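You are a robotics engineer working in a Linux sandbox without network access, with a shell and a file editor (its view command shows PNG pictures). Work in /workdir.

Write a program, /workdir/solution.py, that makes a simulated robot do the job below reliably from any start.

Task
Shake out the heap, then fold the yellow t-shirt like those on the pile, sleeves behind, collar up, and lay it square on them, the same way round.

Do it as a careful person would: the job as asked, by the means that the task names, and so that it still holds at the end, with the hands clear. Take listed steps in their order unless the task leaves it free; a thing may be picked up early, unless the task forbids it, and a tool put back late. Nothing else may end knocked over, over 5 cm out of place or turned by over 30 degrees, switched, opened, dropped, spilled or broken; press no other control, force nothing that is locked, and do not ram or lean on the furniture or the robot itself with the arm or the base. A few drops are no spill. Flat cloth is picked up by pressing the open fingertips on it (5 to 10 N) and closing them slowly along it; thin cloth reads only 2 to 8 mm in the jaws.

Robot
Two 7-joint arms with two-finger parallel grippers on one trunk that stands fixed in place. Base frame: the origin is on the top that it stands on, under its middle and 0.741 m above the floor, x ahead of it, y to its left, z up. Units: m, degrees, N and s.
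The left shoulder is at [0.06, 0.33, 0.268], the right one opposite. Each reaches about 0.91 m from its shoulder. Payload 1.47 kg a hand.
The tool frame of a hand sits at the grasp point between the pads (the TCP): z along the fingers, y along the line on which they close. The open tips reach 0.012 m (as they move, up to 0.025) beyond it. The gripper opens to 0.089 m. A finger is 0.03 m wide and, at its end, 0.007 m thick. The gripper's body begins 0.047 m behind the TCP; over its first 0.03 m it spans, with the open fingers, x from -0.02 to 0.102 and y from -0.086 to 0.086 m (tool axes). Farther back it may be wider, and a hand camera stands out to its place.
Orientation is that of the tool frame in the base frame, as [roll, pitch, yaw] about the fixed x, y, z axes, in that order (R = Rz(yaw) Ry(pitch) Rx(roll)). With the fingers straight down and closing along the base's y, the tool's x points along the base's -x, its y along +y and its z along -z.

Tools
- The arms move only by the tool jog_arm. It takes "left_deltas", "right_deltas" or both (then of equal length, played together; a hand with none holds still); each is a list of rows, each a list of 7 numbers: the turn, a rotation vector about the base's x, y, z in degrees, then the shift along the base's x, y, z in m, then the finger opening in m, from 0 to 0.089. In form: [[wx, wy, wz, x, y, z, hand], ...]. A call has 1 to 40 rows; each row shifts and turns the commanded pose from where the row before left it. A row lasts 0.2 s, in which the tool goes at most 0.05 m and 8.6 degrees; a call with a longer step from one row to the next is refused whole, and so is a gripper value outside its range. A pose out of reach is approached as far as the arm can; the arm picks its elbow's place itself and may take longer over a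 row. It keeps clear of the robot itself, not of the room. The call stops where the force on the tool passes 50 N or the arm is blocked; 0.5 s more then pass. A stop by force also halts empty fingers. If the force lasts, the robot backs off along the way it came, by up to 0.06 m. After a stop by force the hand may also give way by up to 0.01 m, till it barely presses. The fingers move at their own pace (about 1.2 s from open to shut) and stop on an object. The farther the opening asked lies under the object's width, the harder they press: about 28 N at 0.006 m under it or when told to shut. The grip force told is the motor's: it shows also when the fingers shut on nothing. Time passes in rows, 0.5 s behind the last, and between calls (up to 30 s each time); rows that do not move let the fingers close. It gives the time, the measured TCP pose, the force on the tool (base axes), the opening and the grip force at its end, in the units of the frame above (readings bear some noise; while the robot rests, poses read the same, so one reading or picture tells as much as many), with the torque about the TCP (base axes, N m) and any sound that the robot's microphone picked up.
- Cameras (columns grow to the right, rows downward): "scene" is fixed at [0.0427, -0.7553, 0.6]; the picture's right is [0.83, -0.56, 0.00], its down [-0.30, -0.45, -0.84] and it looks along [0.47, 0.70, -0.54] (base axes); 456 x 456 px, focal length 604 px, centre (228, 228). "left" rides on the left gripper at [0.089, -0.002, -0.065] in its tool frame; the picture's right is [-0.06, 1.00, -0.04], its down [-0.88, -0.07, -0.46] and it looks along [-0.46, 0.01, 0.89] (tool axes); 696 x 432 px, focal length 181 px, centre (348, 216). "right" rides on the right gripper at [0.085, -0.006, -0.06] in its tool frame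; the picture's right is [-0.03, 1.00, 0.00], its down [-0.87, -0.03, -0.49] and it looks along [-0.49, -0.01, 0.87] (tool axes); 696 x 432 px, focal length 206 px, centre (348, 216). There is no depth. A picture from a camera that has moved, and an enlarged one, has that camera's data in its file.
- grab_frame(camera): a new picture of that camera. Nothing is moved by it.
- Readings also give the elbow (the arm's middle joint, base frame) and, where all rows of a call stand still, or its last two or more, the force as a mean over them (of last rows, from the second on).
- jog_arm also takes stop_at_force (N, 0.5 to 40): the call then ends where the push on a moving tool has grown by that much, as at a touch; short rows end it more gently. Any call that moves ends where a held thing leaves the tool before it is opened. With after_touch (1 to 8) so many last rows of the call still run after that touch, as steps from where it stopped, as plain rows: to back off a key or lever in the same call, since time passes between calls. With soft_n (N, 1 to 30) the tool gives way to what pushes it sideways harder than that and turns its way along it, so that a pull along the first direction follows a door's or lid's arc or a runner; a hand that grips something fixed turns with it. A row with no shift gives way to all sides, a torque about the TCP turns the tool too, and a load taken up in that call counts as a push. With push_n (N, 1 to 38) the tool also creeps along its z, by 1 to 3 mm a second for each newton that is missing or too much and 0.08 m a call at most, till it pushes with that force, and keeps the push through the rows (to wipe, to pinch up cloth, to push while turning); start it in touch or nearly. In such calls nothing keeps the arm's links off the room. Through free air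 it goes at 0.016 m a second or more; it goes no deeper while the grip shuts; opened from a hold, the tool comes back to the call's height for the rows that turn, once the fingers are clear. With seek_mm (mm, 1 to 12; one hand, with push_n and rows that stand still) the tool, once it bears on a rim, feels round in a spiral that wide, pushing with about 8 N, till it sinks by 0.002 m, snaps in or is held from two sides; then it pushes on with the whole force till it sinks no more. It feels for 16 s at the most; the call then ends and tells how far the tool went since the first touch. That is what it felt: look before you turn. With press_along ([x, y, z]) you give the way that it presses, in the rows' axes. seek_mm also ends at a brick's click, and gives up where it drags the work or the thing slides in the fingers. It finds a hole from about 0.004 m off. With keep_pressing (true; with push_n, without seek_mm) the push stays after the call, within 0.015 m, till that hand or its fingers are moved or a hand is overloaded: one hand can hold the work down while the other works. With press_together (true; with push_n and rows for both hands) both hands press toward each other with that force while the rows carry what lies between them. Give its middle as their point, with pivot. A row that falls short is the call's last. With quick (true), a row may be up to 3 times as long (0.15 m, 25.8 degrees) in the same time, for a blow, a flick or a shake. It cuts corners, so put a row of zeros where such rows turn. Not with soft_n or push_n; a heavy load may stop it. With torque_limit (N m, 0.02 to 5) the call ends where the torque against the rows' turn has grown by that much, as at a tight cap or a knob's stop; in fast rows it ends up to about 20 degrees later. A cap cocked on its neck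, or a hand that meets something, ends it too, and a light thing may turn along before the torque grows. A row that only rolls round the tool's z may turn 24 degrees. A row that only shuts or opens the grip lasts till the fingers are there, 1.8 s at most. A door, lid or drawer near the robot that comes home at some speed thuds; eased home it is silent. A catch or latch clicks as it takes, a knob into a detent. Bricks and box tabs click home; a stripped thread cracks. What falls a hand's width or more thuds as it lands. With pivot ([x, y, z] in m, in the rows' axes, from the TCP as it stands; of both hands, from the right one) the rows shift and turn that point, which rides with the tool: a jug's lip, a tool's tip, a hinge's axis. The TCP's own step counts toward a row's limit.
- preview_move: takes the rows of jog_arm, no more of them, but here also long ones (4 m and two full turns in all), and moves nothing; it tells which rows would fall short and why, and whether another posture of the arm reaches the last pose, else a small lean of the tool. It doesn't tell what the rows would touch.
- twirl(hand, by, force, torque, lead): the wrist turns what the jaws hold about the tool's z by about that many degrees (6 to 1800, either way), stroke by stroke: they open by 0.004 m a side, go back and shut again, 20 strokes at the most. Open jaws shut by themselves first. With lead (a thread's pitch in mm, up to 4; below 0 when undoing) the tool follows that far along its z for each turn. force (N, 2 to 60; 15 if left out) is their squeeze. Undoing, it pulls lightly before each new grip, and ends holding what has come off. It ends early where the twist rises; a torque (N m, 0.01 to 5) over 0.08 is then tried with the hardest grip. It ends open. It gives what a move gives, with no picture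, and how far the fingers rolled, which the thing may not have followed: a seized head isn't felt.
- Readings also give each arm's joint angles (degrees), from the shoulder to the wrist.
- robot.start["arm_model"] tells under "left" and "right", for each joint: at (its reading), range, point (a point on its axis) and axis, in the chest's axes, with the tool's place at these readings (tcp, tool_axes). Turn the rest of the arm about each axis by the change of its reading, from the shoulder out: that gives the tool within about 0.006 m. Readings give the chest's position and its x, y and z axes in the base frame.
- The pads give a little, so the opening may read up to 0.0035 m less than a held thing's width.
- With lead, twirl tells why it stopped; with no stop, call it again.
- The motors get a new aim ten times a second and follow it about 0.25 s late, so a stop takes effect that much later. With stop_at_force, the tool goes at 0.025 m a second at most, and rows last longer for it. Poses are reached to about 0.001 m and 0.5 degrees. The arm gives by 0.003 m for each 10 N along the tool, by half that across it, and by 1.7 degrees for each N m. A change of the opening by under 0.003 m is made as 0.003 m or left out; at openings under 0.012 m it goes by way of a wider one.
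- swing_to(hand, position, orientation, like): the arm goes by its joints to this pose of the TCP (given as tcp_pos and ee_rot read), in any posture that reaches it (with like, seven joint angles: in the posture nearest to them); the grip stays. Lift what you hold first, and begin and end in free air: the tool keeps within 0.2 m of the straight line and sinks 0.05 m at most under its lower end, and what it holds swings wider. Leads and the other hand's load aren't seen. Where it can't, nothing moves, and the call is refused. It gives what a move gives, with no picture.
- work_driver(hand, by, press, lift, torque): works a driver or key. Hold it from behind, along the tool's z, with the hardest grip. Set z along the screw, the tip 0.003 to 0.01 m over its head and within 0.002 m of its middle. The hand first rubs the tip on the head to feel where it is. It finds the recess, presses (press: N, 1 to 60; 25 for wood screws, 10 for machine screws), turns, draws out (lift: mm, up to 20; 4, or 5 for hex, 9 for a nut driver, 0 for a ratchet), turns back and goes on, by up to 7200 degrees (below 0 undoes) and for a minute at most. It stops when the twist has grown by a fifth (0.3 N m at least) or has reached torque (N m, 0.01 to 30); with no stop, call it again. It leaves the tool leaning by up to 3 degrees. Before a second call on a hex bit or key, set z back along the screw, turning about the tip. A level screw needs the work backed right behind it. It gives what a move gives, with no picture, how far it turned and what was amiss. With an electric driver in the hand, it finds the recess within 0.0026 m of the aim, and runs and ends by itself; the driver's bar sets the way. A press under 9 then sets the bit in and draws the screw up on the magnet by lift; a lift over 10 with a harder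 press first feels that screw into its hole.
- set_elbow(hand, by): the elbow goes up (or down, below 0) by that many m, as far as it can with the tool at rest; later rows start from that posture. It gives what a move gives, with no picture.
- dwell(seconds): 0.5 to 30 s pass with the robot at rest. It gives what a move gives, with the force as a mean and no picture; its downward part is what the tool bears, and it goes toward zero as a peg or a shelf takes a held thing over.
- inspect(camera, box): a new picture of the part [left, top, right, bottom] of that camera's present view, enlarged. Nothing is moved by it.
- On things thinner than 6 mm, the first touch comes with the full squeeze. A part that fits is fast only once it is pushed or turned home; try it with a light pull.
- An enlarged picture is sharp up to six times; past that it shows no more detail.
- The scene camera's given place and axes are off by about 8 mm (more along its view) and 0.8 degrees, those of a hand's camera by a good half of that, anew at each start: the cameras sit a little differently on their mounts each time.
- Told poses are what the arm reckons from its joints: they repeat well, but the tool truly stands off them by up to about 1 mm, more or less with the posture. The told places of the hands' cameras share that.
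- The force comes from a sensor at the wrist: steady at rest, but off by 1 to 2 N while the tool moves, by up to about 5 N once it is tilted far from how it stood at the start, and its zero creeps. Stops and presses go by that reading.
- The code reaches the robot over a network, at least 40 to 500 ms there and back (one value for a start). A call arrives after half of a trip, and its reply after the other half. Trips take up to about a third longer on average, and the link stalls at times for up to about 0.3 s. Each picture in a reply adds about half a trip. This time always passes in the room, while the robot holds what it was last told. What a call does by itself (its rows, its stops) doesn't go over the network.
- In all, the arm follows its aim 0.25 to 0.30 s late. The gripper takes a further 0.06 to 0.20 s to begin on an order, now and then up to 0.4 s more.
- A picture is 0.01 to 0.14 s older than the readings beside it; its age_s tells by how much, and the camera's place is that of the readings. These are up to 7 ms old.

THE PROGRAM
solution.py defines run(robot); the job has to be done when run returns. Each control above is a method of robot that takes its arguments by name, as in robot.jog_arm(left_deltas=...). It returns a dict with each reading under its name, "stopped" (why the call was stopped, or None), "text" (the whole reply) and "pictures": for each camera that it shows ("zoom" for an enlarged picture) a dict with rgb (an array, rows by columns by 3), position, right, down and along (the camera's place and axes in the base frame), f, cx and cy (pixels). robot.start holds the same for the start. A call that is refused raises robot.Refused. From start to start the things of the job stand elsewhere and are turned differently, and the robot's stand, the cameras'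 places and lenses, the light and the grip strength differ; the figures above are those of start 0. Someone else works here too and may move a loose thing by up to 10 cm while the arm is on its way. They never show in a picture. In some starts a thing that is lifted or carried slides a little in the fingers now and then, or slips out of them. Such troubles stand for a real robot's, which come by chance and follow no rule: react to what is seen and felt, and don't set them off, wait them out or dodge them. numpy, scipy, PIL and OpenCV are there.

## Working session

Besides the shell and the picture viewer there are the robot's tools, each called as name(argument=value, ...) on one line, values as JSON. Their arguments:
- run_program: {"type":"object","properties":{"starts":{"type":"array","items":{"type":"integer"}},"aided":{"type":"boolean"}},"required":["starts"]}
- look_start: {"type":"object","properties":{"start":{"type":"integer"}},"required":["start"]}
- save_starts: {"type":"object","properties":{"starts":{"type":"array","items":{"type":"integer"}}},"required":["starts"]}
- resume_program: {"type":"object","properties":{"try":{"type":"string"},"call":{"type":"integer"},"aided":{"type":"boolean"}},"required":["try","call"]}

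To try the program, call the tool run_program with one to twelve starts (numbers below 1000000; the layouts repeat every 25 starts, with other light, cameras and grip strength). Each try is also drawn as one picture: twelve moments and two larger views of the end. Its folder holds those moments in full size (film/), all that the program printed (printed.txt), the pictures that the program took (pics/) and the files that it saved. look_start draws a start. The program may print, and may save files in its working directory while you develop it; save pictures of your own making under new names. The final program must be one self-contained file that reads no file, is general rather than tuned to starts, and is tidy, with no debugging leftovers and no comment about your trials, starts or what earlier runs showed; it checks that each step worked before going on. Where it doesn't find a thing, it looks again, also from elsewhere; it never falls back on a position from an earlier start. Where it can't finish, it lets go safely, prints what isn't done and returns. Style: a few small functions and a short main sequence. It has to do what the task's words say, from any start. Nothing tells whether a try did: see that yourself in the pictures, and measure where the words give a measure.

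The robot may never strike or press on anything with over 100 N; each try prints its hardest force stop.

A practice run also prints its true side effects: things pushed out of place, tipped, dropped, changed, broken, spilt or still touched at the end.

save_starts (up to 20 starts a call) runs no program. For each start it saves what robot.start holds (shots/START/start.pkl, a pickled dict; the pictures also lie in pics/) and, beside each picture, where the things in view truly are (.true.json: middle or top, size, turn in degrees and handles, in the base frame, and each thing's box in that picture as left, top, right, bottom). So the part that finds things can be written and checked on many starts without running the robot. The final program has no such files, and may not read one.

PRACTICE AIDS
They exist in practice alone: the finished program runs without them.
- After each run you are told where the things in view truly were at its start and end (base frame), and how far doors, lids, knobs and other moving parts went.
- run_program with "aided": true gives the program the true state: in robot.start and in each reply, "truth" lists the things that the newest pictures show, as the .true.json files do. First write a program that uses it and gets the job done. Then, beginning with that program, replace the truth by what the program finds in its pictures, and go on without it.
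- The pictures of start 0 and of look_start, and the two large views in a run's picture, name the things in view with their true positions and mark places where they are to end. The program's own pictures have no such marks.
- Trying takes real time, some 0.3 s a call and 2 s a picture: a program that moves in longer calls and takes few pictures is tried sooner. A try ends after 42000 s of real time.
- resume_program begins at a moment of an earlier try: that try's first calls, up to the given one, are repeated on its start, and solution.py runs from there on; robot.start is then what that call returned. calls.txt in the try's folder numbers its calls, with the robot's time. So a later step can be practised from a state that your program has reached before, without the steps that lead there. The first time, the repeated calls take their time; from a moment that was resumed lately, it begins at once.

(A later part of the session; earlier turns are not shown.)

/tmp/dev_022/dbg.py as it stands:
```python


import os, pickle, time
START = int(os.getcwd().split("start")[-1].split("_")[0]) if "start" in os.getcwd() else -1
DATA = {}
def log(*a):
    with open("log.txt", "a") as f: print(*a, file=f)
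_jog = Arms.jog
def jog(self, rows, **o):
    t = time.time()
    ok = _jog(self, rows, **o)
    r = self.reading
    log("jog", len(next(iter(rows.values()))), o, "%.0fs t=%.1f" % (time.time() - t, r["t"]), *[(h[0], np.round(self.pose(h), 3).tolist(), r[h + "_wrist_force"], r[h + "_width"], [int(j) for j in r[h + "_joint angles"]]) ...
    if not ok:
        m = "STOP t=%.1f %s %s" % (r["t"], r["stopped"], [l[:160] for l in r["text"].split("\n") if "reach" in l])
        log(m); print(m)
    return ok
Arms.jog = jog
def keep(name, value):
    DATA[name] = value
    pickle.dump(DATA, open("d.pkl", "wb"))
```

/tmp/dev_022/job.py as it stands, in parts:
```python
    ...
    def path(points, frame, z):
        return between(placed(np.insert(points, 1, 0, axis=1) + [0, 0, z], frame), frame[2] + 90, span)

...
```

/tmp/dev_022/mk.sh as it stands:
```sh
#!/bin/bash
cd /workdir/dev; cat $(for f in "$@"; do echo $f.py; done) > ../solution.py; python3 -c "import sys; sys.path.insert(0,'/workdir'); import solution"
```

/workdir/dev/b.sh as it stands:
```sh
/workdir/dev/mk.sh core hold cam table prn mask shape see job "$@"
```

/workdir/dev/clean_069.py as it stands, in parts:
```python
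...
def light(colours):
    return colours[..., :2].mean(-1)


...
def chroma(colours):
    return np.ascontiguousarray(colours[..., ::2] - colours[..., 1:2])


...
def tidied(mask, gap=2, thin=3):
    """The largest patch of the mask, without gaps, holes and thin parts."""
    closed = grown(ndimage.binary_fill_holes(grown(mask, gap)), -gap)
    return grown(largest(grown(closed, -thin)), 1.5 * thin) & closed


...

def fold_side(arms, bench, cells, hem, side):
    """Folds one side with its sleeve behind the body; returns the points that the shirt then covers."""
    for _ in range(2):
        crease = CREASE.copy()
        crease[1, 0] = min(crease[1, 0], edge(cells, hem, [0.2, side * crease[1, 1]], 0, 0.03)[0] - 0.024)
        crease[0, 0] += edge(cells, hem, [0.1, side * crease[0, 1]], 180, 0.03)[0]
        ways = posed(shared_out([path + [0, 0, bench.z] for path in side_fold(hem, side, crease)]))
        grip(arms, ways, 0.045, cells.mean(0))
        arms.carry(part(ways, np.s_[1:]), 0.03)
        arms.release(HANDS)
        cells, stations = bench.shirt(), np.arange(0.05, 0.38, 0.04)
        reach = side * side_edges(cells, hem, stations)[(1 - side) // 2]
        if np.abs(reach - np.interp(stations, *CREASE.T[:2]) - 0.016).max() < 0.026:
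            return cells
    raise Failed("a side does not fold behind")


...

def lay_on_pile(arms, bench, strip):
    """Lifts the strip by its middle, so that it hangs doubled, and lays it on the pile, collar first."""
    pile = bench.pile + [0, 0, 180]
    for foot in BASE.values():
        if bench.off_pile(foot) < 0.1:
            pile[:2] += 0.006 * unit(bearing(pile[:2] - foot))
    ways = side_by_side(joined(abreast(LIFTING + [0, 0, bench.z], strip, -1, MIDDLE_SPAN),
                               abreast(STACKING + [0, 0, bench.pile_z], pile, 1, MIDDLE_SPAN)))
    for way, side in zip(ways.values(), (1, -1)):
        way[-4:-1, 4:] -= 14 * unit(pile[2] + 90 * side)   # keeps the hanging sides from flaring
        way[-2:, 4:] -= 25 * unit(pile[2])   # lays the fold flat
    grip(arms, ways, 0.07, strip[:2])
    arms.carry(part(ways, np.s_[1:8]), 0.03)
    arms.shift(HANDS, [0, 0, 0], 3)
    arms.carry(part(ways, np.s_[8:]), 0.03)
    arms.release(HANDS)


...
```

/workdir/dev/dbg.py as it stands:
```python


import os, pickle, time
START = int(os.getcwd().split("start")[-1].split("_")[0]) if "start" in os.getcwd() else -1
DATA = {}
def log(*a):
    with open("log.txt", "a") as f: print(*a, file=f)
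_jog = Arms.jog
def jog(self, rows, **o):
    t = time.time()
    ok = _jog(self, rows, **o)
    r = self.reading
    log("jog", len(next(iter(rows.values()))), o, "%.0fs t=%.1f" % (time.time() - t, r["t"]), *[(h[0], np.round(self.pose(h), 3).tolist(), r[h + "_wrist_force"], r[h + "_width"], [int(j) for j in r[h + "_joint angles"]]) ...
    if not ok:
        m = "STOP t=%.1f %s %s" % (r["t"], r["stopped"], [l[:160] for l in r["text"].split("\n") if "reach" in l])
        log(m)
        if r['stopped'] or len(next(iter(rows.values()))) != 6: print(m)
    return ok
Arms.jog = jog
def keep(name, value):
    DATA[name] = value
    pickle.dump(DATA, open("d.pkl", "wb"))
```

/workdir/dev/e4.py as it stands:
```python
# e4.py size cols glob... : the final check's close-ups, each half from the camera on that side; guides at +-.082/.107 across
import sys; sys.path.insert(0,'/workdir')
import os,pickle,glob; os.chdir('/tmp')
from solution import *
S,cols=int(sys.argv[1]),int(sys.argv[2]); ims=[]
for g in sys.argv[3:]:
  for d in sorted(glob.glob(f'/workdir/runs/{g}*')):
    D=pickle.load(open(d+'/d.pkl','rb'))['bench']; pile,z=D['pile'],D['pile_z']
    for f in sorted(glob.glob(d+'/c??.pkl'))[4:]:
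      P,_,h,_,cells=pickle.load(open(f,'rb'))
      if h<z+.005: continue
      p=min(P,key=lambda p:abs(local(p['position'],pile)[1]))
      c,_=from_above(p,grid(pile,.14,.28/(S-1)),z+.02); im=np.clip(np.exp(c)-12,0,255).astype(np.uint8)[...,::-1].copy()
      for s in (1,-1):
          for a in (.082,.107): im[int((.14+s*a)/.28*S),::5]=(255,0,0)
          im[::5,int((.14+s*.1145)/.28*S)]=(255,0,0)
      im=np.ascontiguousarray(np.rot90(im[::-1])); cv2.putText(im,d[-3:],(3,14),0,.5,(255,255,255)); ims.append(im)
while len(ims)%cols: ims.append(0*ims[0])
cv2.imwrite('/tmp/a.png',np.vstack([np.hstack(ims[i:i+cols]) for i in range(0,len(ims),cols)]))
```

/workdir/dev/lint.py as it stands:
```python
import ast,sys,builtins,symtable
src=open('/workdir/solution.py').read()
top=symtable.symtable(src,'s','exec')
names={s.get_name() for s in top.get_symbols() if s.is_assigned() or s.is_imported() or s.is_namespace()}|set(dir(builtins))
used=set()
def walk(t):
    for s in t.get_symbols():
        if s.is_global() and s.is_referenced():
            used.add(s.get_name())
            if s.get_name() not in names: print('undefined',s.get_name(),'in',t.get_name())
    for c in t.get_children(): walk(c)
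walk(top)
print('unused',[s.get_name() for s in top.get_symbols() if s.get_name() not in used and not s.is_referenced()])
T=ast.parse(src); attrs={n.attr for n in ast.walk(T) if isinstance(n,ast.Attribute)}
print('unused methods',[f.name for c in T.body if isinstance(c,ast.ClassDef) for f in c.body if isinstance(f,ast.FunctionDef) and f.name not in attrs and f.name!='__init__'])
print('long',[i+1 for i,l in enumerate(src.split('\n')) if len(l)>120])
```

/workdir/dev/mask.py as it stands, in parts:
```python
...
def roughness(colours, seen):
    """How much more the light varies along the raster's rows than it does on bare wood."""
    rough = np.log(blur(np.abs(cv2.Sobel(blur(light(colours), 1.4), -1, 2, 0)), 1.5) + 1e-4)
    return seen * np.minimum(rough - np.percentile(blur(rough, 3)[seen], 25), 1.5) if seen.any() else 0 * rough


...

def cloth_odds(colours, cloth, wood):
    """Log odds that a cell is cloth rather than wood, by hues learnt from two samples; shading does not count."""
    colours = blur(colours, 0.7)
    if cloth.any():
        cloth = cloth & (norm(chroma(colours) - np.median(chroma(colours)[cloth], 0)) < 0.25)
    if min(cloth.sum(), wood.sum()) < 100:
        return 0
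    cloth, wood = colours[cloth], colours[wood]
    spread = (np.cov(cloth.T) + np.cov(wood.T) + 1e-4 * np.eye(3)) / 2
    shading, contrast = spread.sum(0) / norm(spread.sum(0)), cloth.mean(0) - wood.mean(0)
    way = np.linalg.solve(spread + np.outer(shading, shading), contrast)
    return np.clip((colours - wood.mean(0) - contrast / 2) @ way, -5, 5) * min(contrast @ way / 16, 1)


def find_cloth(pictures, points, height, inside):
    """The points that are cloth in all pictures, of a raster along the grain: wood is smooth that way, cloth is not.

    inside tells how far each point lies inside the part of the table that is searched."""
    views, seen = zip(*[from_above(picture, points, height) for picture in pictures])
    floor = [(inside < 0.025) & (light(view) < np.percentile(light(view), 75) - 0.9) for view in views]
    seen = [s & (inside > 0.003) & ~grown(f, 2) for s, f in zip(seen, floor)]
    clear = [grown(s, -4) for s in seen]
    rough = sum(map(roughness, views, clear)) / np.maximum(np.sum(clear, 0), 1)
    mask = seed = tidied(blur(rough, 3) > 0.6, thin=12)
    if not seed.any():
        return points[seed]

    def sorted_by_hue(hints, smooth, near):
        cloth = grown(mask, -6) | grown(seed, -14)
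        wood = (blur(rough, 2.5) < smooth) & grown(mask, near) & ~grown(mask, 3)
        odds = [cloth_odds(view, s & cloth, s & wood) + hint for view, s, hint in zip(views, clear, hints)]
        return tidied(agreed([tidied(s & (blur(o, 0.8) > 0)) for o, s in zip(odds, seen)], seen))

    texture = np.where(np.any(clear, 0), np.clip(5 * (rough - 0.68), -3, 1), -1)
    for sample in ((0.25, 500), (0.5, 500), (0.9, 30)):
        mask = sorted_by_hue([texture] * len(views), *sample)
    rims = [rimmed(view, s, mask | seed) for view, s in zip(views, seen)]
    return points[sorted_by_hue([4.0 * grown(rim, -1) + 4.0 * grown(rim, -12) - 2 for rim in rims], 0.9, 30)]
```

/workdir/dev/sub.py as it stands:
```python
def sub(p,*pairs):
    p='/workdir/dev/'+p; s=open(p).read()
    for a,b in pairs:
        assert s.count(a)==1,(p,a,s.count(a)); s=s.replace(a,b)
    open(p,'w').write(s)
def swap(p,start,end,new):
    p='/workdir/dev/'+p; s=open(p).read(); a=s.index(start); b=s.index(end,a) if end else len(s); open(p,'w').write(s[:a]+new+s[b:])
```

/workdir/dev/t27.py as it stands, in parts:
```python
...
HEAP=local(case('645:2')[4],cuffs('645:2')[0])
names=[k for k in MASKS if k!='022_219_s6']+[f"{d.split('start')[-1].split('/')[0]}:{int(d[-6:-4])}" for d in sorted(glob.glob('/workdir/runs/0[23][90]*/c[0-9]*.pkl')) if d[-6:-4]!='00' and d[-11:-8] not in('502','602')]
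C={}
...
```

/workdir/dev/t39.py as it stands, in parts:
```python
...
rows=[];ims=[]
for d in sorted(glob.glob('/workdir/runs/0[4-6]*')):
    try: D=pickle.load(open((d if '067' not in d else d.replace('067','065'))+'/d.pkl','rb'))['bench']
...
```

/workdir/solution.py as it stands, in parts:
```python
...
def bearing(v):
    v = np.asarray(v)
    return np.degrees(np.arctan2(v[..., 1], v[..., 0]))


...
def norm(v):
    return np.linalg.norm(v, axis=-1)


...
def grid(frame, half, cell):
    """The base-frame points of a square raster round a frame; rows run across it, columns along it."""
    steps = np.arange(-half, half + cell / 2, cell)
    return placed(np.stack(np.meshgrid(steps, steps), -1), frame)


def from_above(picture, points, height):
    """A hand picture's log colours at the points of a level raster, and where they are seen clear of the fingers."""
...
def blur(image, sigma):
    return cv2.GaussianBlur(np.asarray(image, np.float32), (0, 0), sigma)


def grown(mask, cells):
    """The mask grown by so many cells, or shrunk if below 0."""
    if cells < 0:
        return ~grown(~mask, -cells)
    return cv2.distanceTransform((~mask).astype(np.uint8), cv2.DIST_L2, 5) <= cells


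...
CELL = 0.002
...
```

run_program(starts=[899,900,901,902,903,904,905,906,907,908,909,910])

```text
start 899: the program ran to its end; ended at 430 s after 318 calls; force stops 0; side effects: none; picture: runs/069_start899/film.png
truly, at the start (base frame, m): yellow t-shirt middle [0.521, -0.175, 0.028], its own corners (two of the hem, then the upper outer ends) [[0.447, -0.148, -0.002], [0.517, -0.169, -0.002], [0.528, -0.285, -0.003], [0.502, -0.082, -0.003]], the middle of its top edge [0.589, -0.229, 0.001], 20% lying open; folded t-shirt middle [0.263, 0.234, 0.027], turned 142.0 degrees; folded t-shirt middle [0.257, 0.239, 0.006], turned 140.0 degrees
truly, at the end (base frame, m): yellow t-shirt middle [0.393, -0.135, 0.002], its own corners (two of the hem, then the upper outer ends) [[0.476, -0.383, 0.004], [0.649, -0.156, 0.001], [0.439, 0.068, 0.005], [0.249, -0.219, -0.003]], the middle of its top edge [0.233, -0.028, -0.002], 90% lying open
The shirt is not folded and on the pile: the shirt or the pile is not to be seen

start 900: the program ran to its end; ended at 213 s after 154 calls; force stops 0; side effects: none; picture: runs/069_start900/film.png
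truly, at the start (base frame, m): yellow t-shirt middle [0.414, -0.262, 0.031], its own corners (two of the hem, then the upper outer ends) [[0.353, -0.211, 0.0], [0.411, -0.255, 0.0], [0.382, -0.368, 0.0], [0.426, -0.169, 0.0]], the middle of its top edge [0.459, -0.336, 0.004], 20% lying open; folded t-shirt middle [0.213, 0.15, 0.03], turned 113.0 degrees; folded t-shirt middle [0.212, 0.159, 0.009], turned 110.0 degrees
truly, at the end (base frame, m): yellow t-shirt middle [0.219, 0.155, 0.056], its own corners (two of the hem, then the upper outer ends) [[0.148, 0.089, 0.052], [0.127, 0.151, 0.049], [0.199, 0.119, 0.057], [0.157, 0.178, 0.067]], the middle of its top edge [0.115, 0.114, 0.042], 27% lying open

start 901: the program ran to its end; ended at 223 s after 153 calls; force stops 0; side effects: none; picture: runs/069_start901/film.png
truly, at the start (base frame, m): yellow t-shirt middle [0.461, -0.301, 0.022], its own corners (two of the hem, then the upper outer ends) [[0.424, -0.231, -0.008], [0.461, -0.293, -0.008], [0.392, -0.387, -0.009], [0.508, -0.219, -0.009]], the middle of its top edge [0.475, -0.387, -0.005], 21% lying open; folded t-shirt middle [0.29, 0.132, 0.021], turned 107.0 degrees; folded t-shirt middle [0.294, 0.138, 0.0], turned 105.0 degrees
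truly, at the end (base frame, m): yellow t-shirt middle [0.302, 0.141, 0.049], its own corners (two of the hem, then the upper outer ends) [[0.222, 0.075, 0.04], [0.2, 0.146, 0.055], [0.276, 0.098, 0.052], [0.268, 0.189, 0.064]], the middle of its top edge [0.198, 0.114, 0.037], 26% lying open

start 902: the program ran to its end; ended at 215 s after 150 calls; force stops 0; side effects: none; picture: runs/069_start902/film.png
truly, at the start (base frame, m): yellow t-shirt middle [0.257, -0.275, 0.031], its own corners (two of the hem, then the upper outer ends) [[0.229, -0.201, 0.001], [0.258, -0.268, 0.001], [0.178, -0.352, 0.0], [0.314, -0.2, 0.0]], the middle of its top edge [0.261, -0.362, 0.005], 21% lying open; folded t-shirt middle [0.385, 0.188, 0.031], turned 115.0 degrees; folded t-shirt middle [0.384, 0.2, 0.009], turned 113.0 degrees
truly, at the end (base frame, m): yellow t-shirt middle [0.395, 0.198, 0.057], its own corners (two of the hem, then the upper outer ends) [[0.327, 0.116, 0.051], [0.284, 0.204, 0.051], [0.374, 0.178, 0.048], [0.334, 0.229, 0.067]], the middle of its top edge [0.299, 0.155, 0.043], 25% lying open

start 903: the program ran to its end; ended at 210 s after 152 calls; force stops 0; side effects: none; picture: runs/069_start903/film.png
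truly, at the start (base frame, m): yellow t-shirt middle [0.478, -0.181, 0.03], its own corners (two of the hem, then the upper outer ends) [[0.407, -0.146, 0.0], [0.474, -0.174, 0.0], [0.472, -0.291, -0.001], [0.468, -0.087, -0.001]], the middle of its top edge [0.54, -0.242, 0.004], 21% lying open; folded t-shirt middle [0.224, 0.201, 0.03], turned 112.0 degrees; folded t-shirt middle [0.227, 0.208, 0.008], turned 109.0 degrees
truly, at the end (base frame, m): yellow t-shirt middle [0.239, 0.207, 0.053], its own corners (two of the hem, then the upper outer ends) [[0.161, 0.128, 0.046], [0.13, 0.219, 0.051], [0.193, 0.164, 0.048], [0.178, 0.23, 0.059]], the middle of its top edge [0.138, 0.166, 0.042], 27% lying open

start 904: the program ran to its end; ended at 278 s after 154 calls; force stops 0; side effects: none; picture: runs/069_start904/film.png
truly, at the start (base frame, m): yellow t-shirt middle [0.39, -0.269, 0.023], its own corners (two of the hem, then the upper outer ends) [[0.331, -0.216, -0.007], [0.388, -0.262, -0.007], [0.354, -0.373, -0.008], [0.407, -0.176, -0.008]], the middle of its top edge [0.432, -0.345, -0.004], 21% lying open; folded t-shirt middle [0.215, 0.068, 0.022], turned 102.0 degrees; folded t-shirt middle [0.219, 0.075, 0.001], turned 100.0 degrees
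truly, at the end (base frame, m): yellow t-shirt middle [0.221, 0.075, 0.048], its own corners (two of the hem, then the upper outer ends) [[0.148, 0.023, 0.04], [0.117, 0.102, 0.04], [0.183, 0.053, 0.045], [0.159, 0.095, 0.062]], the middle of its top edge [0.113, 0.05, 0.035], 26% lying open

start 905: the program ran to its end; ended at 258 s after 155 calls; force stops 0; side effects: none; picture: runs/069_start905/film.png
truly, at the start (base frame, m): yellow t-shirt middle [0.397, -0.376, 0.024], its own corners (two of the hem, then the upper outer ends) [[0.338, -0.323, -0.006], [0.395, -0.368, -0.006], [0.362, -0.48, -0.006], [0.413, -0.283, -0.006]], the middle of its top edge [0.441, -0.451, -0.002], 20% lying open; folded t-shirt middle [0.252, 0.111, 0.024], turned 159.0 degrees; folded t-shirt middle [0.243, 0.117, 0.003], turned 157.0 degrees
truly, at the end (base frame, m): yellow t-shirt middle [0.255, 0.125, 0.05], its own corners (two of the hem, then the upper outer ends) [[0.263, 0.008, 0.046], [0.176, 0.071, 0.058], [0.252, 0.082, 0.045], [0.201, 0.111, 0.064]], the middle of its top edge [0.221, 0.021, 0.042], 26% lying open

start 906: the program ran to its end; ended at 196 s after 148 calls; force stops 0; side effects: none; picture: runs/069_start906/film.png
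truly, at the start (base frame, m): yellow t-shirt middle [0.31, -0.425, 0.024], its own corners (two of the hem, then the upper outer ends) [[0.307, -0.346, -0.007], [0.314, -0.418, -0.007], [0.21, -0.472, -0.007], [0.388, -0.371, -0.007]], the middle of its top edge [0.286, -0.508, -0.003], 21% lying open; folded t-shirt middle [0.44, 0.112, 0.023], turned 64.0 degrees; folded t-shirt middle [0.447, 0.114, 0.002], turned 61.0 degrees
truly, at the end (base frame, m): yellow t-shirt middle [0.455, 0.107, 0.05], its own corners (two of the hem, then the upper outer ends) [[0.379, 0.105, 0.047], [0.385, 0.193, 0.047], [0.41, 0.076, 0.061], [0.438, 0.167, 0.05]], the middle of its top edge [0.362, 0.164, 0.036], 27% lying open

start 907: the program ran to its end; ended at 220 s after 163 calls; force stops 0; side effects: none; picture: runs/069_start907/film.png
truly, at the start (base frame, m): yellow t-shirt middle [0.558, -0.257, 0.025], its own corners (two of the hem, then the upper outer ends) [[0.5, -0.202, -0.005], [0.556, -0.25, -0.005], [0.52, -0.361, -0.005], [0.577, -0.164, -0.005]], the middle of its top edge [0.599, -0.334, -0.001], 21% lying open; folded t-shirt middle [0.323, 0.069, 0.025], turned 153.0 degrees; folded t-shirt middle [0.319, 0.069, 0.004], turned 150.0 degrees
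truly, at the end (base frame, m): yellow t-shirt middle [0.323, 0.079, 0.053], its own corners (two of the hem, then the upper outer ends) [[0.334, 0.0, 0.053], [0.259, 0.013, 0.045], [0.341, 0.041, 0.056], [0.272, 0.068, 0.065]], the middle of its top edge [0.264, -0.017, 0.037], 25% lying open

start 908: the program ran to its end; ended at 209 s after 152 calls; force stops 0; side effects: none; picture: runs/069_start908/film.png
truly, at the start (base frame, m): yellow t-shirt middle [0.55, -0.364, 0.025], its own corners (two of the hem, then the upper outer ends) [[0.49, -0.312, -0.005], [0.548, -0.357, -0.005], [0.517, -0.47, -0.006], [0.564, -0.271, -0.006]], the middle of its top edge [0.594, -0.439, -0.002], 21% lying open; folded t-shirt middle [0.277, 0.059, 0.024], turned 112.0 degrees; folded t-shirt middle [0.279, 0.065, 0.003], turned 109.0 degrees
truly, at the end (base frame, m): yellow t-shirt middle [0.288, 0.062, 0.051], its own corners (two of the hem, then the upper outer ends) [[0.221, -0.023, 0.044], [0.202, 0.057, 0.051], [0.255, 0.028, 0.048], [0.255, 0.074, 0.07]], the middle of its top edge [0.189, 0.011, 0.036], 28% lying open

start 909: the program ran to its end; ended at 222 s after 152 calls; force stops 0; side effects: none; picture: runs/069_start909/film.png
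truly, at the start (base frame, m): yellow t-shirt middle [0.579, -0.291, 0.027], its own corners (two of the hem, then the upper outer ends) [[0.532, -0.227, -0.004], [0.578, -0.284, -0.004], [0.523, -0.387, -0.004], [0.614, -0.204, -0.004]], the middle of its top edge [0.605, -0.374, 0.0], 21% lying open; folded t-shirt middle [0.349, 0.19, 0.026], turned 122.0 degrees; folded t-shirt middle [0.342, 0.202, 0.005], turned 119.0 degrees
truly, at the end (base frame, m): yellow t-shirt middle [0.36, 0.202, 0.052], its own corners (two of the hem, then the upper outer ends) [[0.311, 0.121, 0.049], [0.278, 0.203, 0.056], [0.338, 0.171, 0.05], [0.312, 0.204, 0.063]], the middle of its top edge [0.26, 0.154, 0.038], 27% lying open

start 910: the program ran to its end; ended at 207 s after 152 calls; force stops 0; side effects: none; picture: runs/069_start910/film.png
truly, at the start (base frame, m): yellow t-shirt middle [0.53, -0.305, 0.03], its own corners (two of the hem, then the upper outer ends) [[0.465, -0.259, -0.001], [0.527, -0.298, -0.001], [0.506, -0.413, -0.001], [0.535, -0.211, -0.001]], the middle of its top edge [0.58, -0.376, 0.003], 21% lying open; folded t-shirt middle [0.276, 0.118, 0.029], turned 117.0 degrees; folded t-shirt middle [0.271, 0.129, 0.008], turned 115.0 degrees
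truly, at the end (base frame, m): yellow t-shirt middle [0.287, 0.127, 0.057], its own corners (two of the hem, then the upper outer ends) [[0.238, 0.076, 0.061], [0.178, 0.126, 0.051], [0.276, 0.121, 0.063], [0.244, 0.131, 0.072]], the middle of its top edge [0.187, 0.087, 0.041], 27% lying open
```

```bash
cd /workdir; for s in $(seq 899 910); do echo 069_start$s; done | xargs -P3 -I{} sh -c 'python3 dev/rp.py {} 90 2>&1 | cut -c1-150 | sed "s/^/{} /"'; grep -E "^## (step|find_hem|FAILED|c[0-9]|print_near|mount)" runs/069_start899/log.txt | cut -c4-130 | head -40; python3 dev/e4.py 230 6 069_start90 069_start910
```

```text
069_start900 end t=0 ([0.009, -0.004], -2.0, 0.035) [-0.119 -0.103] [0.118 0.098]
069_start901 end t=0 ([-0.003, -0.001], -2.0, 0.034) [-0.123 -0.103] [0.11  0.094]
069_start899 FAILED t=0 the shirt or the pile is not to be seen
069_start899 FAILED t=0 the shirt or the pile is not to be seen
069_start899 out of step pics/177_zoom.png
069_start899 OVER
069_start902 out of step pics/145_zoom.png
069_start902 Traceback (most recent call last):
069_start902   File "sol", line 1188, in check_pile
069_start902   File "sol", line 1089, in check_pile
069_start902   File "sol", line 677, in stand_round
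069_start902   File "sol", line 673, in stand
069_start902   File "sol", line 682, in trued
069_start902   File "sol", line 673, in <genexpr>
069_start902   File "/workdir/dev/rp.py", line 24, in grab_frame
069_start902     if camera not in f: print('out of step',f); raise Over
069_start902                                                 ^^^^^^^^^^
069_start902 Over
069_start902 
069_start902 During handling of the above exception, another exception occurred:
069_start902 
069_start902 Traceback (most recent call last):
069_start902   File "/workdir/dev/rp.py", line 29, in <module>
069_start902     run(R())
069_start902     ~~~^^^^^
069_start902   File "sol", line 1212, in run
069_start902   File "sol", line 1118, in run
069_start902   File "sol", line 1191, in check_pile
069_start902 KeyError: 'mark'
069_start903 end t=0 ([-0.006, 0.008], -2.4, 0.031) [-0.121 -0.103] [0.114 0.1  ]
069_start904 end t=0 ([0.006, 0.0], 1.4, 0.03) [-0.121 -0.1  ] [0.117 0.097]
069_start905 end t=0 ([-0.004, 0.008], -0.7, 0.034) [-0.126 -0.097] [0.109 0.097]
069_start906 end t=0 ([-0.002, -0.004], -2.2, 0.035) [-0.124 -0.106] [0.108 0.094]
069_start908 end t=0 ([0.005, 0.005], 1.9, 0.037) [-0.114 -0.104] [0.117 0.102]
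069_start907 end t=0 ([0.008, -0.013], -2.0, 0.041) [-0.123 -0.092] [0.118 0.091]
069_start909 end t=0 ([0.004, -0.003], -1.9, 0.032) [-0.122 -0.102] [0.115 0.094]
069_start910 end t=0 ([0.004, -0.004], -4.7, 0.039) [-0.12  -0.101] [0.11  0.094]
print_near [0.293, 0.266, 53.247, 0.039] 0
mount_errors 8 [[-0.001, 0.002, -0.003, 0.005, 0.002, -0.007], [-0.003, -0.001, 0.003, -0.007, 0.0, 0.004]] 0.031
print_near [0.291, 0.267, 233.33, 0.038] 0.031
c00 0.029 0.534
c01 0.029 0.165
find_hem None
step open_out {}
print_near [0.291, 0.267, 233.345, 0.038] 0.031
c02 0.088 0.514
find_hem [0.417, 0.041, 279.0] [[0.154, 0.155, 0.171], [-0.157, -0.16, -0.171]] [0.268, 0.268]
step lay_by_hem {}
print_near [0.291, 0.267, 233.372, 0.039] 0.031
c03 0.012 0.477
print_near [0.294, 0.267, 233.25, 0.033] 0.031
c04 0.008 1.22
print_near [0.291, 0.267, 233.394, 0.043] 0.031
c05 0.006 1.165
FAILED the shirt or the pile is not to be seen
print_near [0.291, 0.267, 232.952, 0.032] 0.031
print_near [0.291, 0.266, 233.355, 0.038] 0.031
c06 0.0 0.503
print_near [0.294, 0.267, 233.335, 0.033] 0.031
c07 0.008 1.157
print_near [0.291, 0.267, 233.419, 0.042] 0.031
c08 0.008 1.196
FAILED the shirt or the pile is not to be seen
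print_near [0.291, 0.267, 232.83, 0.031] 0.031
print_near [0.291, 0.267, 233.374, 0.038] 0.031
c09 0.021 0.508
c10 0.028 0.237
find_hem None
step open_out {}
```

View /tmp/a.png

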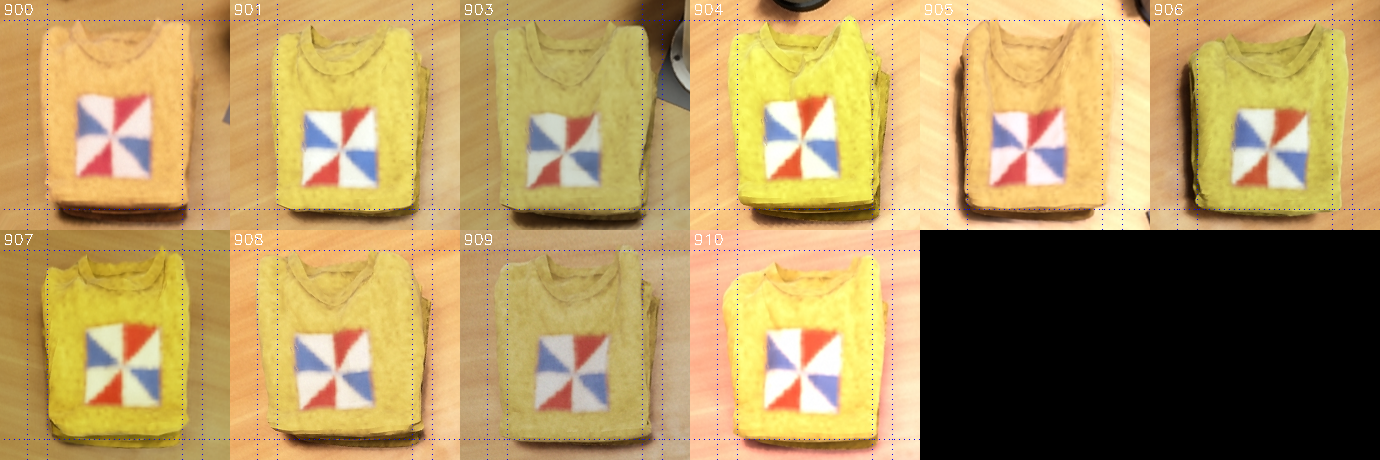

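```bash
cd /workdir && cat dev/t27.py; cat > /tmp/q.py <<'E'
import sys; sys.path.insert(0,'/workdir')
import os,pickle; os.chdir('/tmp')
from solution import *
def load(f):
    P,cs,h,reg,cells=pickle.load(open(f,'rb')); F=np.r_[(cs[1]+cs[2])/2,bearing(cs[1]-cs[0])]
    return P,grid(F,norm(cs[1]-cs[0])/2,CELL),h,reg.astype(float)
rows=[]
for f in ('069_start899/c03','069_start900/c03'):
    P,pts,h,reg=load('/workdir/runs/'+f+'.pkl')
    views,seen=zip(*[from_above(p,pts,h) for p in P]); clear=[grown(s&(reg>.003),-4) for s in seen]
    R=list(map(roughness,views,clear))
    rows.append(cv2.resize(np.hstack([cv2.imread('/workdir/runs/'+f.replace('/c','/v_c')+'.png')]+[np.dstack([np.clip(blur(r,3)[::-1]*170,0,255).astype(np.uint8)]*3) for r in R]),(1400,350)))
cv2.imwrite('/tmp/a.png',np.vstack(rows))
E
python3 /tmp/q.py
```

```text
# compare the present find_cloth with references on everything; show the worst
from t26 import *
import solution
def cuffs(a):
    if ':' not in a: c=MASKS[a]['T']['own_corners']
    else: c=[v['T']['own_corners'] for k,v in MASKS.items() if k.endswith('s0') and int(k[4:7])%25==int(a.split(':')[0])%25][0]
    c=np.array(c)[2:,:2]; return np.r_[c.mean(0),bearing(c[1]-c[0])],c
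HEAP=local(case('645:2')[4],cuffs('645:2')[0])
names=[k for k in MASKS if k!='022_219_s6']+[f"{d.split('start')[-1].split('/')[0]}:{int(d[-6:-4])}" for d in sorted(glob.glob('/workdir/runs/0[23][90]*/c[0-9]*.pkl')) if d[-6:-4]!='00' and d[-11:-8] not in('502','602')]
C={}
for a in names:
    P,pts,z,reg,o=case(a); heap=a.endswith('s0') or a[-2:] in (':1',':2')
    C[a]=[{k:v for k,v in p.items()} for p in P],pts.astype(np.float32),z,reg.astype(np.float32),placed(HEAP,cuffs(a)[0]) if heap else o,heap
def score():
    res=[]
    for a,(P,pts,z,reg,o,heap) in C.items():
        c=find_cloth(P,pts,z,reg)
        d=max(spatial.cKDTree(c).query(o[::3])[0].max(),spatial.cKDTree(o).query(c[::3])[0].max()) if len(c) else 1
        e=norm(far_corners(c,[])[:,None]-cuffs(a)[1]).min(0).max() if heap and len(c)>9 else 0
        res.append((max(d,2*e),a,c,heap,e))
    res.sort(key=lambda r:-r[0])
    print(*[np.round(1000*np.percentile([r[i] for r in res if r[3]==h],[50,75,90,97,100])).tolist() for h,i in ((True,0),(True,4),(False,0))])
    return res
if __name__=='__main__':
  base=dict(getattr(solution,'Q',{}))
  for arg in sys.argv[1:] or ['']:
    if base: Q.update(base); Q.update(eval(f'dict({arg})'))
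    print(arg,end=' '); res=score()
    if arg=='':
        for _,a,c,h,_ in res:
            if not h: C[a]=(*C[a][:4],c,h)
  ims=[]
  for d,a,c,_,e in res[:21]:
    P,pts,z,reg,o,_=C[a]; pts=case(a)[1]; h=(len(pts)-1)*CELL/2; F=np.r_[pts.mean((0,1)),bearing(pts[0,1]-pts[0,0])]
    ims+=show(P,pts,z,[o[np.abs(local(o,F)).max(1)<h],c],'r',250,f'{a} {d:.3f} {e:.3f} ')
  sheet(ims,7,os.environ.get('O','/tmp/a.png'))
```

View /tmp/a.png

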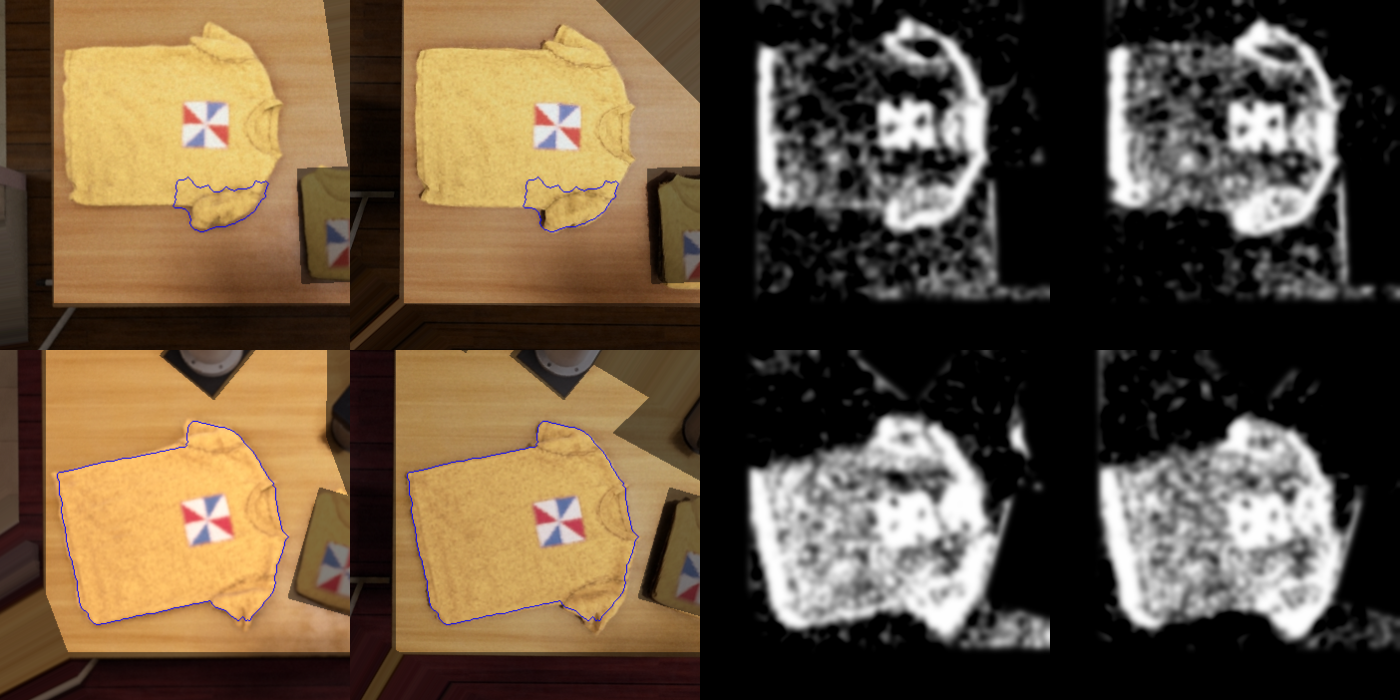

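```bash
cd /workdir && nproc && cat > dev/t40.py <<'E'
# t40.py noise variant... : find_cloth variants against the saved masks of recent runs (heap, flat, strip looks)
import sys,os,pickle,glob,re; os.chdir('/tmp'); os.environ['OMP_NUM_THREADS']='1'; os.environ['OPENBLAS_NUM_THREADS']='1'
from multiprocessing import Pool
SRC=open('/workdir/dev/clean_069.py').read(); exec(SRC); cv2.setNumThreads(0)
exec(open('/workdir/dev/t40v.py').read())
def load(f):
    P,cs,h,reg,cells=pickle.load(open(f,'rb')); F=np.r_[(cs[1]+cs[2])/2,bearing(cs[1]-cs[0])]
    return P,grid(F,norm(cs[1]-cs[0])/2,CELL),h,reg.astype(float),cells
FILES=[];seen=set()
for d in sorted(glob.glob('/workdir/runs/0[4-6]*'))[::-1]:
    if d[-3:] in seen or d[-3:]=='899' or not os.path.exists(d+'/log.txt'): continue
    L=open(d+'/log.txt').read()
    for k in ('open_out','lay_by_hem','fold_side','lay_on_pile'):
        if 'step '+k in L and 'step open_out' in L: seen.add(d[-3:]); FILES.append(d+'/'+re.findall(r'## (c\d\d)',L[:L.index('step '+k)])[-1]+'.pkl')
NOISE=float(sys.argv[1])
def one(f):
    P,pts,h,reg,o=load(f); r=np.random.default_rng(0)
    if NOISE and '899' not in f: P=[dict(p,rgb=np.clip(p['rgb']+r.normal(0,NOISE,p['rgb'].shape),0,255).astype(np.uint8)) for p in P]
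    c=G['find_cloth'](P,pts,h,reg)
    if '899' in f: return round(len(c)*4e-6,3)
    return max(spatial.cKDTree(c).query(o[::3])[0].max(),spatial.cKDTree(o).query(c[::3])[0].max()) if len(c) else 1
if __name__=='__main__':
  FF=FILES[::int(os.environ.get('S',1))]
  for v in sys.argv[2:]:
    s=SRC
    for k in v.split('+'):
        for a,b in V[k]: assert a in s,a; s=s.replace(a,b)
    G={}; exec(s,G)
    with Pool(4) as p: R=np.array(p.map(one,FF)); B=p.map(one,[f'/workdir/runs/069_start899/c{k:02d}.pkl' for k in range(3,10)])
    print(v,len(R),np.round(1000*np.percentile(R,[50,75,90,97])),'>2cm',(R>.02).sum(),'>5cm',(R>.05).sum(),B,[FF[k][-11:-4] for k in np.argsort(-R)[:5]],flush=True)
    pickle.dump((v,s,FF,R),open('/tmp/t40.pkl','wb'))
E
cat > dev/t40v.py <<'E'
V={'base':[],
'trim':[("    if min(cloth.sum(), wood.sum()) < 100:\n        return 0\n    cloth, wood = colours[cloth], colours[wood]\n",
"""    if min(cloth.sum(), wood.sum()) < 100:
        return 0
    cloth, wood = colours[cloth], colours[wood]
    apart = norm(chroma(wood) - chroma(cloth).mean(0))
    if np.median(apart) > 0.1:
        wood = wood[apart > 0.5 * np.median(apart)]
""")],
'low':[("tidied(blur(rough, 3) > 0.6, thin=12)","tidied(blur(rough, 3) > 0.45, thin=12)")],
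'wide':[("blur(light(colours), 1.4), -1, 2, 0","blur(light(colours), 1.9), -1, 2, 0")],
}
E
time S=3 python3 dev/t40.py 0 base trim low wide; S=3 python3 dev/t40.py 5 base trim wide
```

```text
2
base 125 [0. 0. 0. 0.] >2cm 0 >5cm 0 [0.012, 0.008, 0.006, 0.0, 0.008, 0.008, 0.021] ['732/c02', '760/c04', '910/c01', '781/c04', '908/c02']
trim 125 [0. 2. 2. 9.] >2cm 1 >5cm 0 [0.135, 0.134, 0.134, 0.135, 0.135, 0.134, 0.135] ['772/c05', '875/c05', '715/c04', '765/c03', '894/c08']
low 125 [ 2.  4.  6. 13.] >2cm 2 >5cm 0 [0.042, 0.06, 0.008, 0.069, 0.007, 0.009, 0.067] ['876/c02', '858/c03', '838/c03', '745/c03', '885/c02']
wide 125 [ 2.  4. 12. 20.] >2cm 6 >5cm 0 [0.014, 0.012, 0.007, 0.07, 0.007, 0.008, 0.066] ['821/c04', '876/c02', '858/c03', '810/c03', '803/c02']
base 125 [ 4.  7. 13. 23.] >2cm 4 >5cm 2 [0.012, 0.008, 0.006, 0.0, 0.008, 0.008, 0.021] ['900/c03', '860/c04', '853/c07', '821/c04', '858/c03']
trim 125 [ 3.  7. 13. 25.] >2cm 6 >5cm 2 [0.135, 0.134, 0.134, 0.135, 0.135, 0.134, 0.135] ['900/c03', '860/c04', '853/c07', '821/c04', '772/c05']
wide 125 [ 4.  7. 14. 20.] >2cm 4 >5cm 2 [0.014, 0.012, 0.007, 0.07, 0.007, 0.008, 0.066] ['900/c03', '860/c04', '853/c07', '858/c03', '838/c03']
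real	1m37.747s
user	3m3.649s
sys	0m7.887s
```

```bash
cd /workdir && cat >> dev/t40v.py <<'E'
OLD=SRC[SRC.index("    if min(cloth.sum(), wood.sum()) < 100:"):SRC.index("def find_cloth")]
def em(n,test): return [(OLD,f"""    odds = 0
    for _ in range({n}):
        if min(cloth.sum(), wood.sum()) < 100:
            break
        spread = (np.cov(colours[cloth].T) + np.cov(colours[wood].T) + 1e-4 * np.eye(3)) / 2
        shading, contrast = spread.sum(0) / norm(spread.sum(0)), colours[cloth].mean(0) - colours[wood].mean(0)
        way = np.linalg.solve(spread + np.outer(shading, shading), contrast)
        odds = np.clip((colours - colours[wood].mean(0) - contrast / 2) @ way, -5, 5) * min(contrast @ way / 16, 1)
        wood = wood & ({test})
    return odds


""")]
V['em2']=em(2,'blur(odds, 3) < 0'); V['em3']=em(3,'blur(odds, 3) < 0')
V['seed']=[("tidied(blur(rough, 3) > 0.6, thin=12)","tidied(blur(rough, 3) > 0.5, thin=12)")]
E
S=3 python3 dev/t40.py 0 em2 em3; S=3 python3 dev/t40.py 8 base trim em2 em3 em2+seed em2+low
```

```text
em2 125 [0. 2. 2. 4.] >2cm 1 >5cm 0 [0.135, 0.134, 0.0, 0.135, 0.049, 0.134, 0.135] ['876/c02', '894/c01', '860/c04', '715/c04', '875/c01']
em3 125 [ 0.  2.  2. 10.] >2cm 1 >5cm 0 [0.135, 0.134, 0.134, 0.135, 0.134, 0.134, 0.135] ['876/c02', '894/c01', '886/c01', '853/c07', '715/c04']
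base 125 [  6.  13.  25. 249.] >2cm 16 >5cm 11 [0.012, 0.008, 0.006, 0.0, 0.008, 0.008, 0.021] ['900/c03', '860/c04', '833/c03', '853/c07', '715/c04']
trim 125 [  6.  13.  24. 249.] >2cm 14 >5cm 11 [0.135, 0.134, 0.134, 0.135, 0.135, 0.134, 0.135] ['900/c03', '860/c04', '833/c03', '853/c07', '715/c04']
em2 125 [  6.  13.  22. 248.] >2cm 16 >5cm 9 [0.135, 0.134, 0.0, 0.135, 0.049, 0.134, 0.135] ['900/c03', '860/c04', '833/c03', '853/c07', '715/c04']
em3 125 [  6.  12.  22. 250.] >2cm 15 >5cm 9 [0.135, 0.134, 0.134, 0.135, 0.134, 0.134, 0.135] ['900/c03', '850/c06', '860/c04', '833/c03', '853/c07']
em2+seed 125 [  7.  13.  20. 105.] >2cm 15 >5cm 5 [0.135, 0.134, 0.007, 0.135, 0.134, 0.134, 0.135] ['860/c04', '900/c03', '833/c03', '715/c04', '853/c07']
em2+low 125 [ 7. 13. 20. 35.] >2cm 15 >5cm 3 [0.135, 0.134, 0.008, 0.136, 0.134, 0.135, 0.136] ['860/c04', '900/c03', '715/c04', '853/c07', '894/c08']
```

```bash
cd /workdir/dev && cat > /tmp/q.py <<'E'
import sys; sys.argv=['',0]; sys.path.insert(0,'/workdir/dev')
from t40 import *
def fl(f,n=0):
    P,pts,h,reg,o=load(f); r=np.random.default_rng(0); out=[];R=[]
    if '899' in f: G={}; s=SRC.replace(*V['em3'][0]); exec(s,G); o=G['find_cloth'](P,pts,h,reg)
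    m=grown(spatial.cKDTree(o).query(pts,distance_upper_bound=.002)[0]<1,-10)
    for p in P:
        c,s=from_above(dict(p,rgb=np.clip(p['rgb']+r.normal(0,n,p['rgb'].shape),0,255)),pts,h); s=grown(s&(reg>.003),-4)
        rough = np.log(blur(np.abs(cv2.Sobel(blur(light(c), 1.4), -1, 2, 0)), 1.5) + 1e-4); out.append(np.percentile(blur(rough,3)[s],25)); R.append(np.median(roughness(c,s)[m]))
    return round(float(np.mean(R)),2),round(float(np.mean(out)),2),f[-11:-8]
R=sorted(map(fl,[f for f in FILES if len(pickle.load(open(f,'rb'))[4])>30000]+['/workdir/runs/069_start899/c03.pkl']))
print(R[:14]); print(np.percentile([r[0] for r in R],[0,10,50,90]),np.percentile([r[1] for r in R],[0,10,50,75,90,100]))
for n in (0,5,8): print(n,[fl(f'/workdir/runs/069_start{s}/c03.pkl',n) for s in (900,901,904)])
E
python3 /tmp/q.py
```

```text
[(0.51, -5.23, '899'), (0.94, -5.26, '755'), (0.97, -5.37, '833'), (0.99, -5.44, '850'), (1.03, -5.24, '795'), (1.04, -5.53, '909'), (1.05, -5.6, '900'), (1.06, -5.67, '768'), (1.1, -5.29, '863'), (1.11, -5.61, '866'), (1.14, -5.49, '881'), (1.15, -5.47, '897'), (1.17, -5.54, '898'), (1.19, -5.53, '777')]
[0.51 1.11 1.38 1.5 ] [-6.31 -5.99 -5.77 -5.6  -5.47 -5.2 ]
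0 [(1.05, -5.6, '900'), (1.26, -5.63, '901'), (1.41, -5.8, '904')]
5 [(0.67, -5.2, '900'), (0.87, -5.21, '901'), (1.0, -5.33, '904')]
8 [(0.45, -4.91, '900'), (0.62, -4.9, '901'), (0.73, -5.01, '904')]
```

```bash
cd /workdir && python3 - <<'E'
import sys; sys.path.insert(0,'/workdir/dev')
from sub import *
s=open('/workdir/dev/mask.py').read()
old=s[s.index("def cloth_odds"):s.index("def find_cloth")]
sub('mask.py',(old,'''def cloth_odds(colours, cloth, wood):
    """Log odds that a cell is cloth rather than wood, by hues learnt from two samples; shading does not count.

    The wood's sample may hold smooth cloth, which is weeded out of it round by round."""
    colours, odds = blur(colours, 0.7), 0
    if cloth.any():
        cloth = cloth & (norm(chroma(colours) - np.median(chroma(colours)[cloth], 0)) < 0.25)
    for _ in range(3):
        if min(cloth.sum(), wood.sum()) < 100:
            break
        off_wood = colours - colours[wood].mean(0)
        spread = (np.cov(colours[cloth].T) + np.cov(colours[wood].T) + 1e-4 * np.eye(3)) / 2
        shading, contrast = spread.sum(0) / norm(spread.sum(0)), off_wood[cloth].mean(0)
        way = np.linalg.solve(spread + np.outer(shading, shading), contrast)
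        odds = np.clip((off_wood - contrast / 2) @ way, -5, 5) * min(contrast @ way / 16, 1)
        wood = wood & (blur(odds, 3) < 0)
    return odds


'''))
E
dev/b.sh; python3 dev/lint.py; cat >> dev/t40v.py <<'E'
V['now']=[(SRC,open('/workdir/solution.py').read())]
E
S=1 python3 dev/t40.py 0 now; cat > /tmp/q.py <<'E'
import sys; sys.argv=['',0]; sys.path.insert(0,'/workdir/dev')
from t40 import *
v,s,FF,R=pickle.load(open('/tmp/t40.pkl','rb')); G={}; exec(s,G); ims=[]
for f in [FF[k] for k in np.argsort(-R)[:9]]+['/workdir/runs/069_start899/c03.pkl']:
    P,pts,h,reg,o=load(f); c=G['find_cloth'](P,pts,h,reg)
    im=np.clip(np.exp(from_above(P[1],pts,h)[0])-12,0,255).astype(np.uint8)[...,::-1].copy()
    for q,col in ((o,(0,0,255)),(c,(255,0,0))):
        m=spatial.cKDTree(q).query(pts,distance_upper_bound=.001)[0]<1; im[grown(m,1)&~m]=col
    im=cv2.resize(im,(270,270),interpolation=cv2.INTER_AREA); cv2.putText(im,f[-11:-4],(3,14),0,.5,(255,255,255)); ims.append(im)
cv2.imwrite('/tmp/a.png',np.vstack([np.hstack(ims[:5]),np.hstack(ims[5:])]))
E
python3 /tmp/q.py
```

```text
unused ['run']
unused methods []
long []
now 373 [ 0.  2.  2. 12.] >2cm 3 >5cm 0 [0.135, 0.134, 0.134, 0.135, 0.134, 0.134, 0.135] ['860/c03', '876/c02', '772/c02', '894/c01', '900/c01']
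```

View /tmp/a.png

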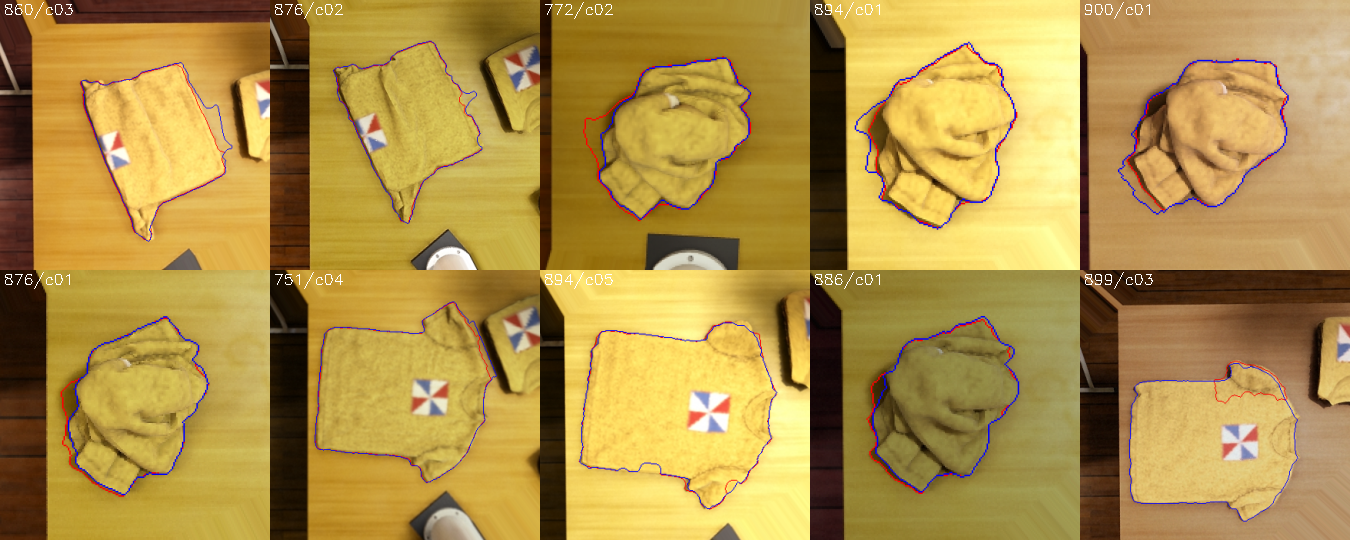

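```bash
cd /workdir && python3 - <<'E'
import sys; sys.path.insert(0,'/workdir/dev')
from sub import *
sub('mask.py',("def cloth_odds(colours, cloth, wood):","def cloth_odds(colours, cloth, wood, rounds):"),
("    for _ in range(3):\n        if min(cloth","    for _ in range(rounds):\n        if min(cloth"),
("def sorted_by_hue(hints, smooth, near):","def sorted_by_hue(hints, smooth, near, rounds=1):"),
("s & cloth, s & wood) + hint","s & cloth, s & wood, rounds) + hint"),
("((0.25, 500), (0.5, 500), (0.9, 30))","((0.25, 500, 4), (0.5, 500), (0.9, 30))"))
E
dev/b.sh; python3 dev/lint.py; S=1 python3 dev/t40.py 0 now; python3 /tmp/q.py
```

```text
unused ['run']
unused methods []
long []
now 373 [0. 0. 0. 2.] >2cm 0 >5cm 0 [0.135, 0.008, 0.006, 0.135, 0.008, 0.008, 0.135] ['751/c04', '894/c08', '896/c04', '762/c05', '772/c09']
```

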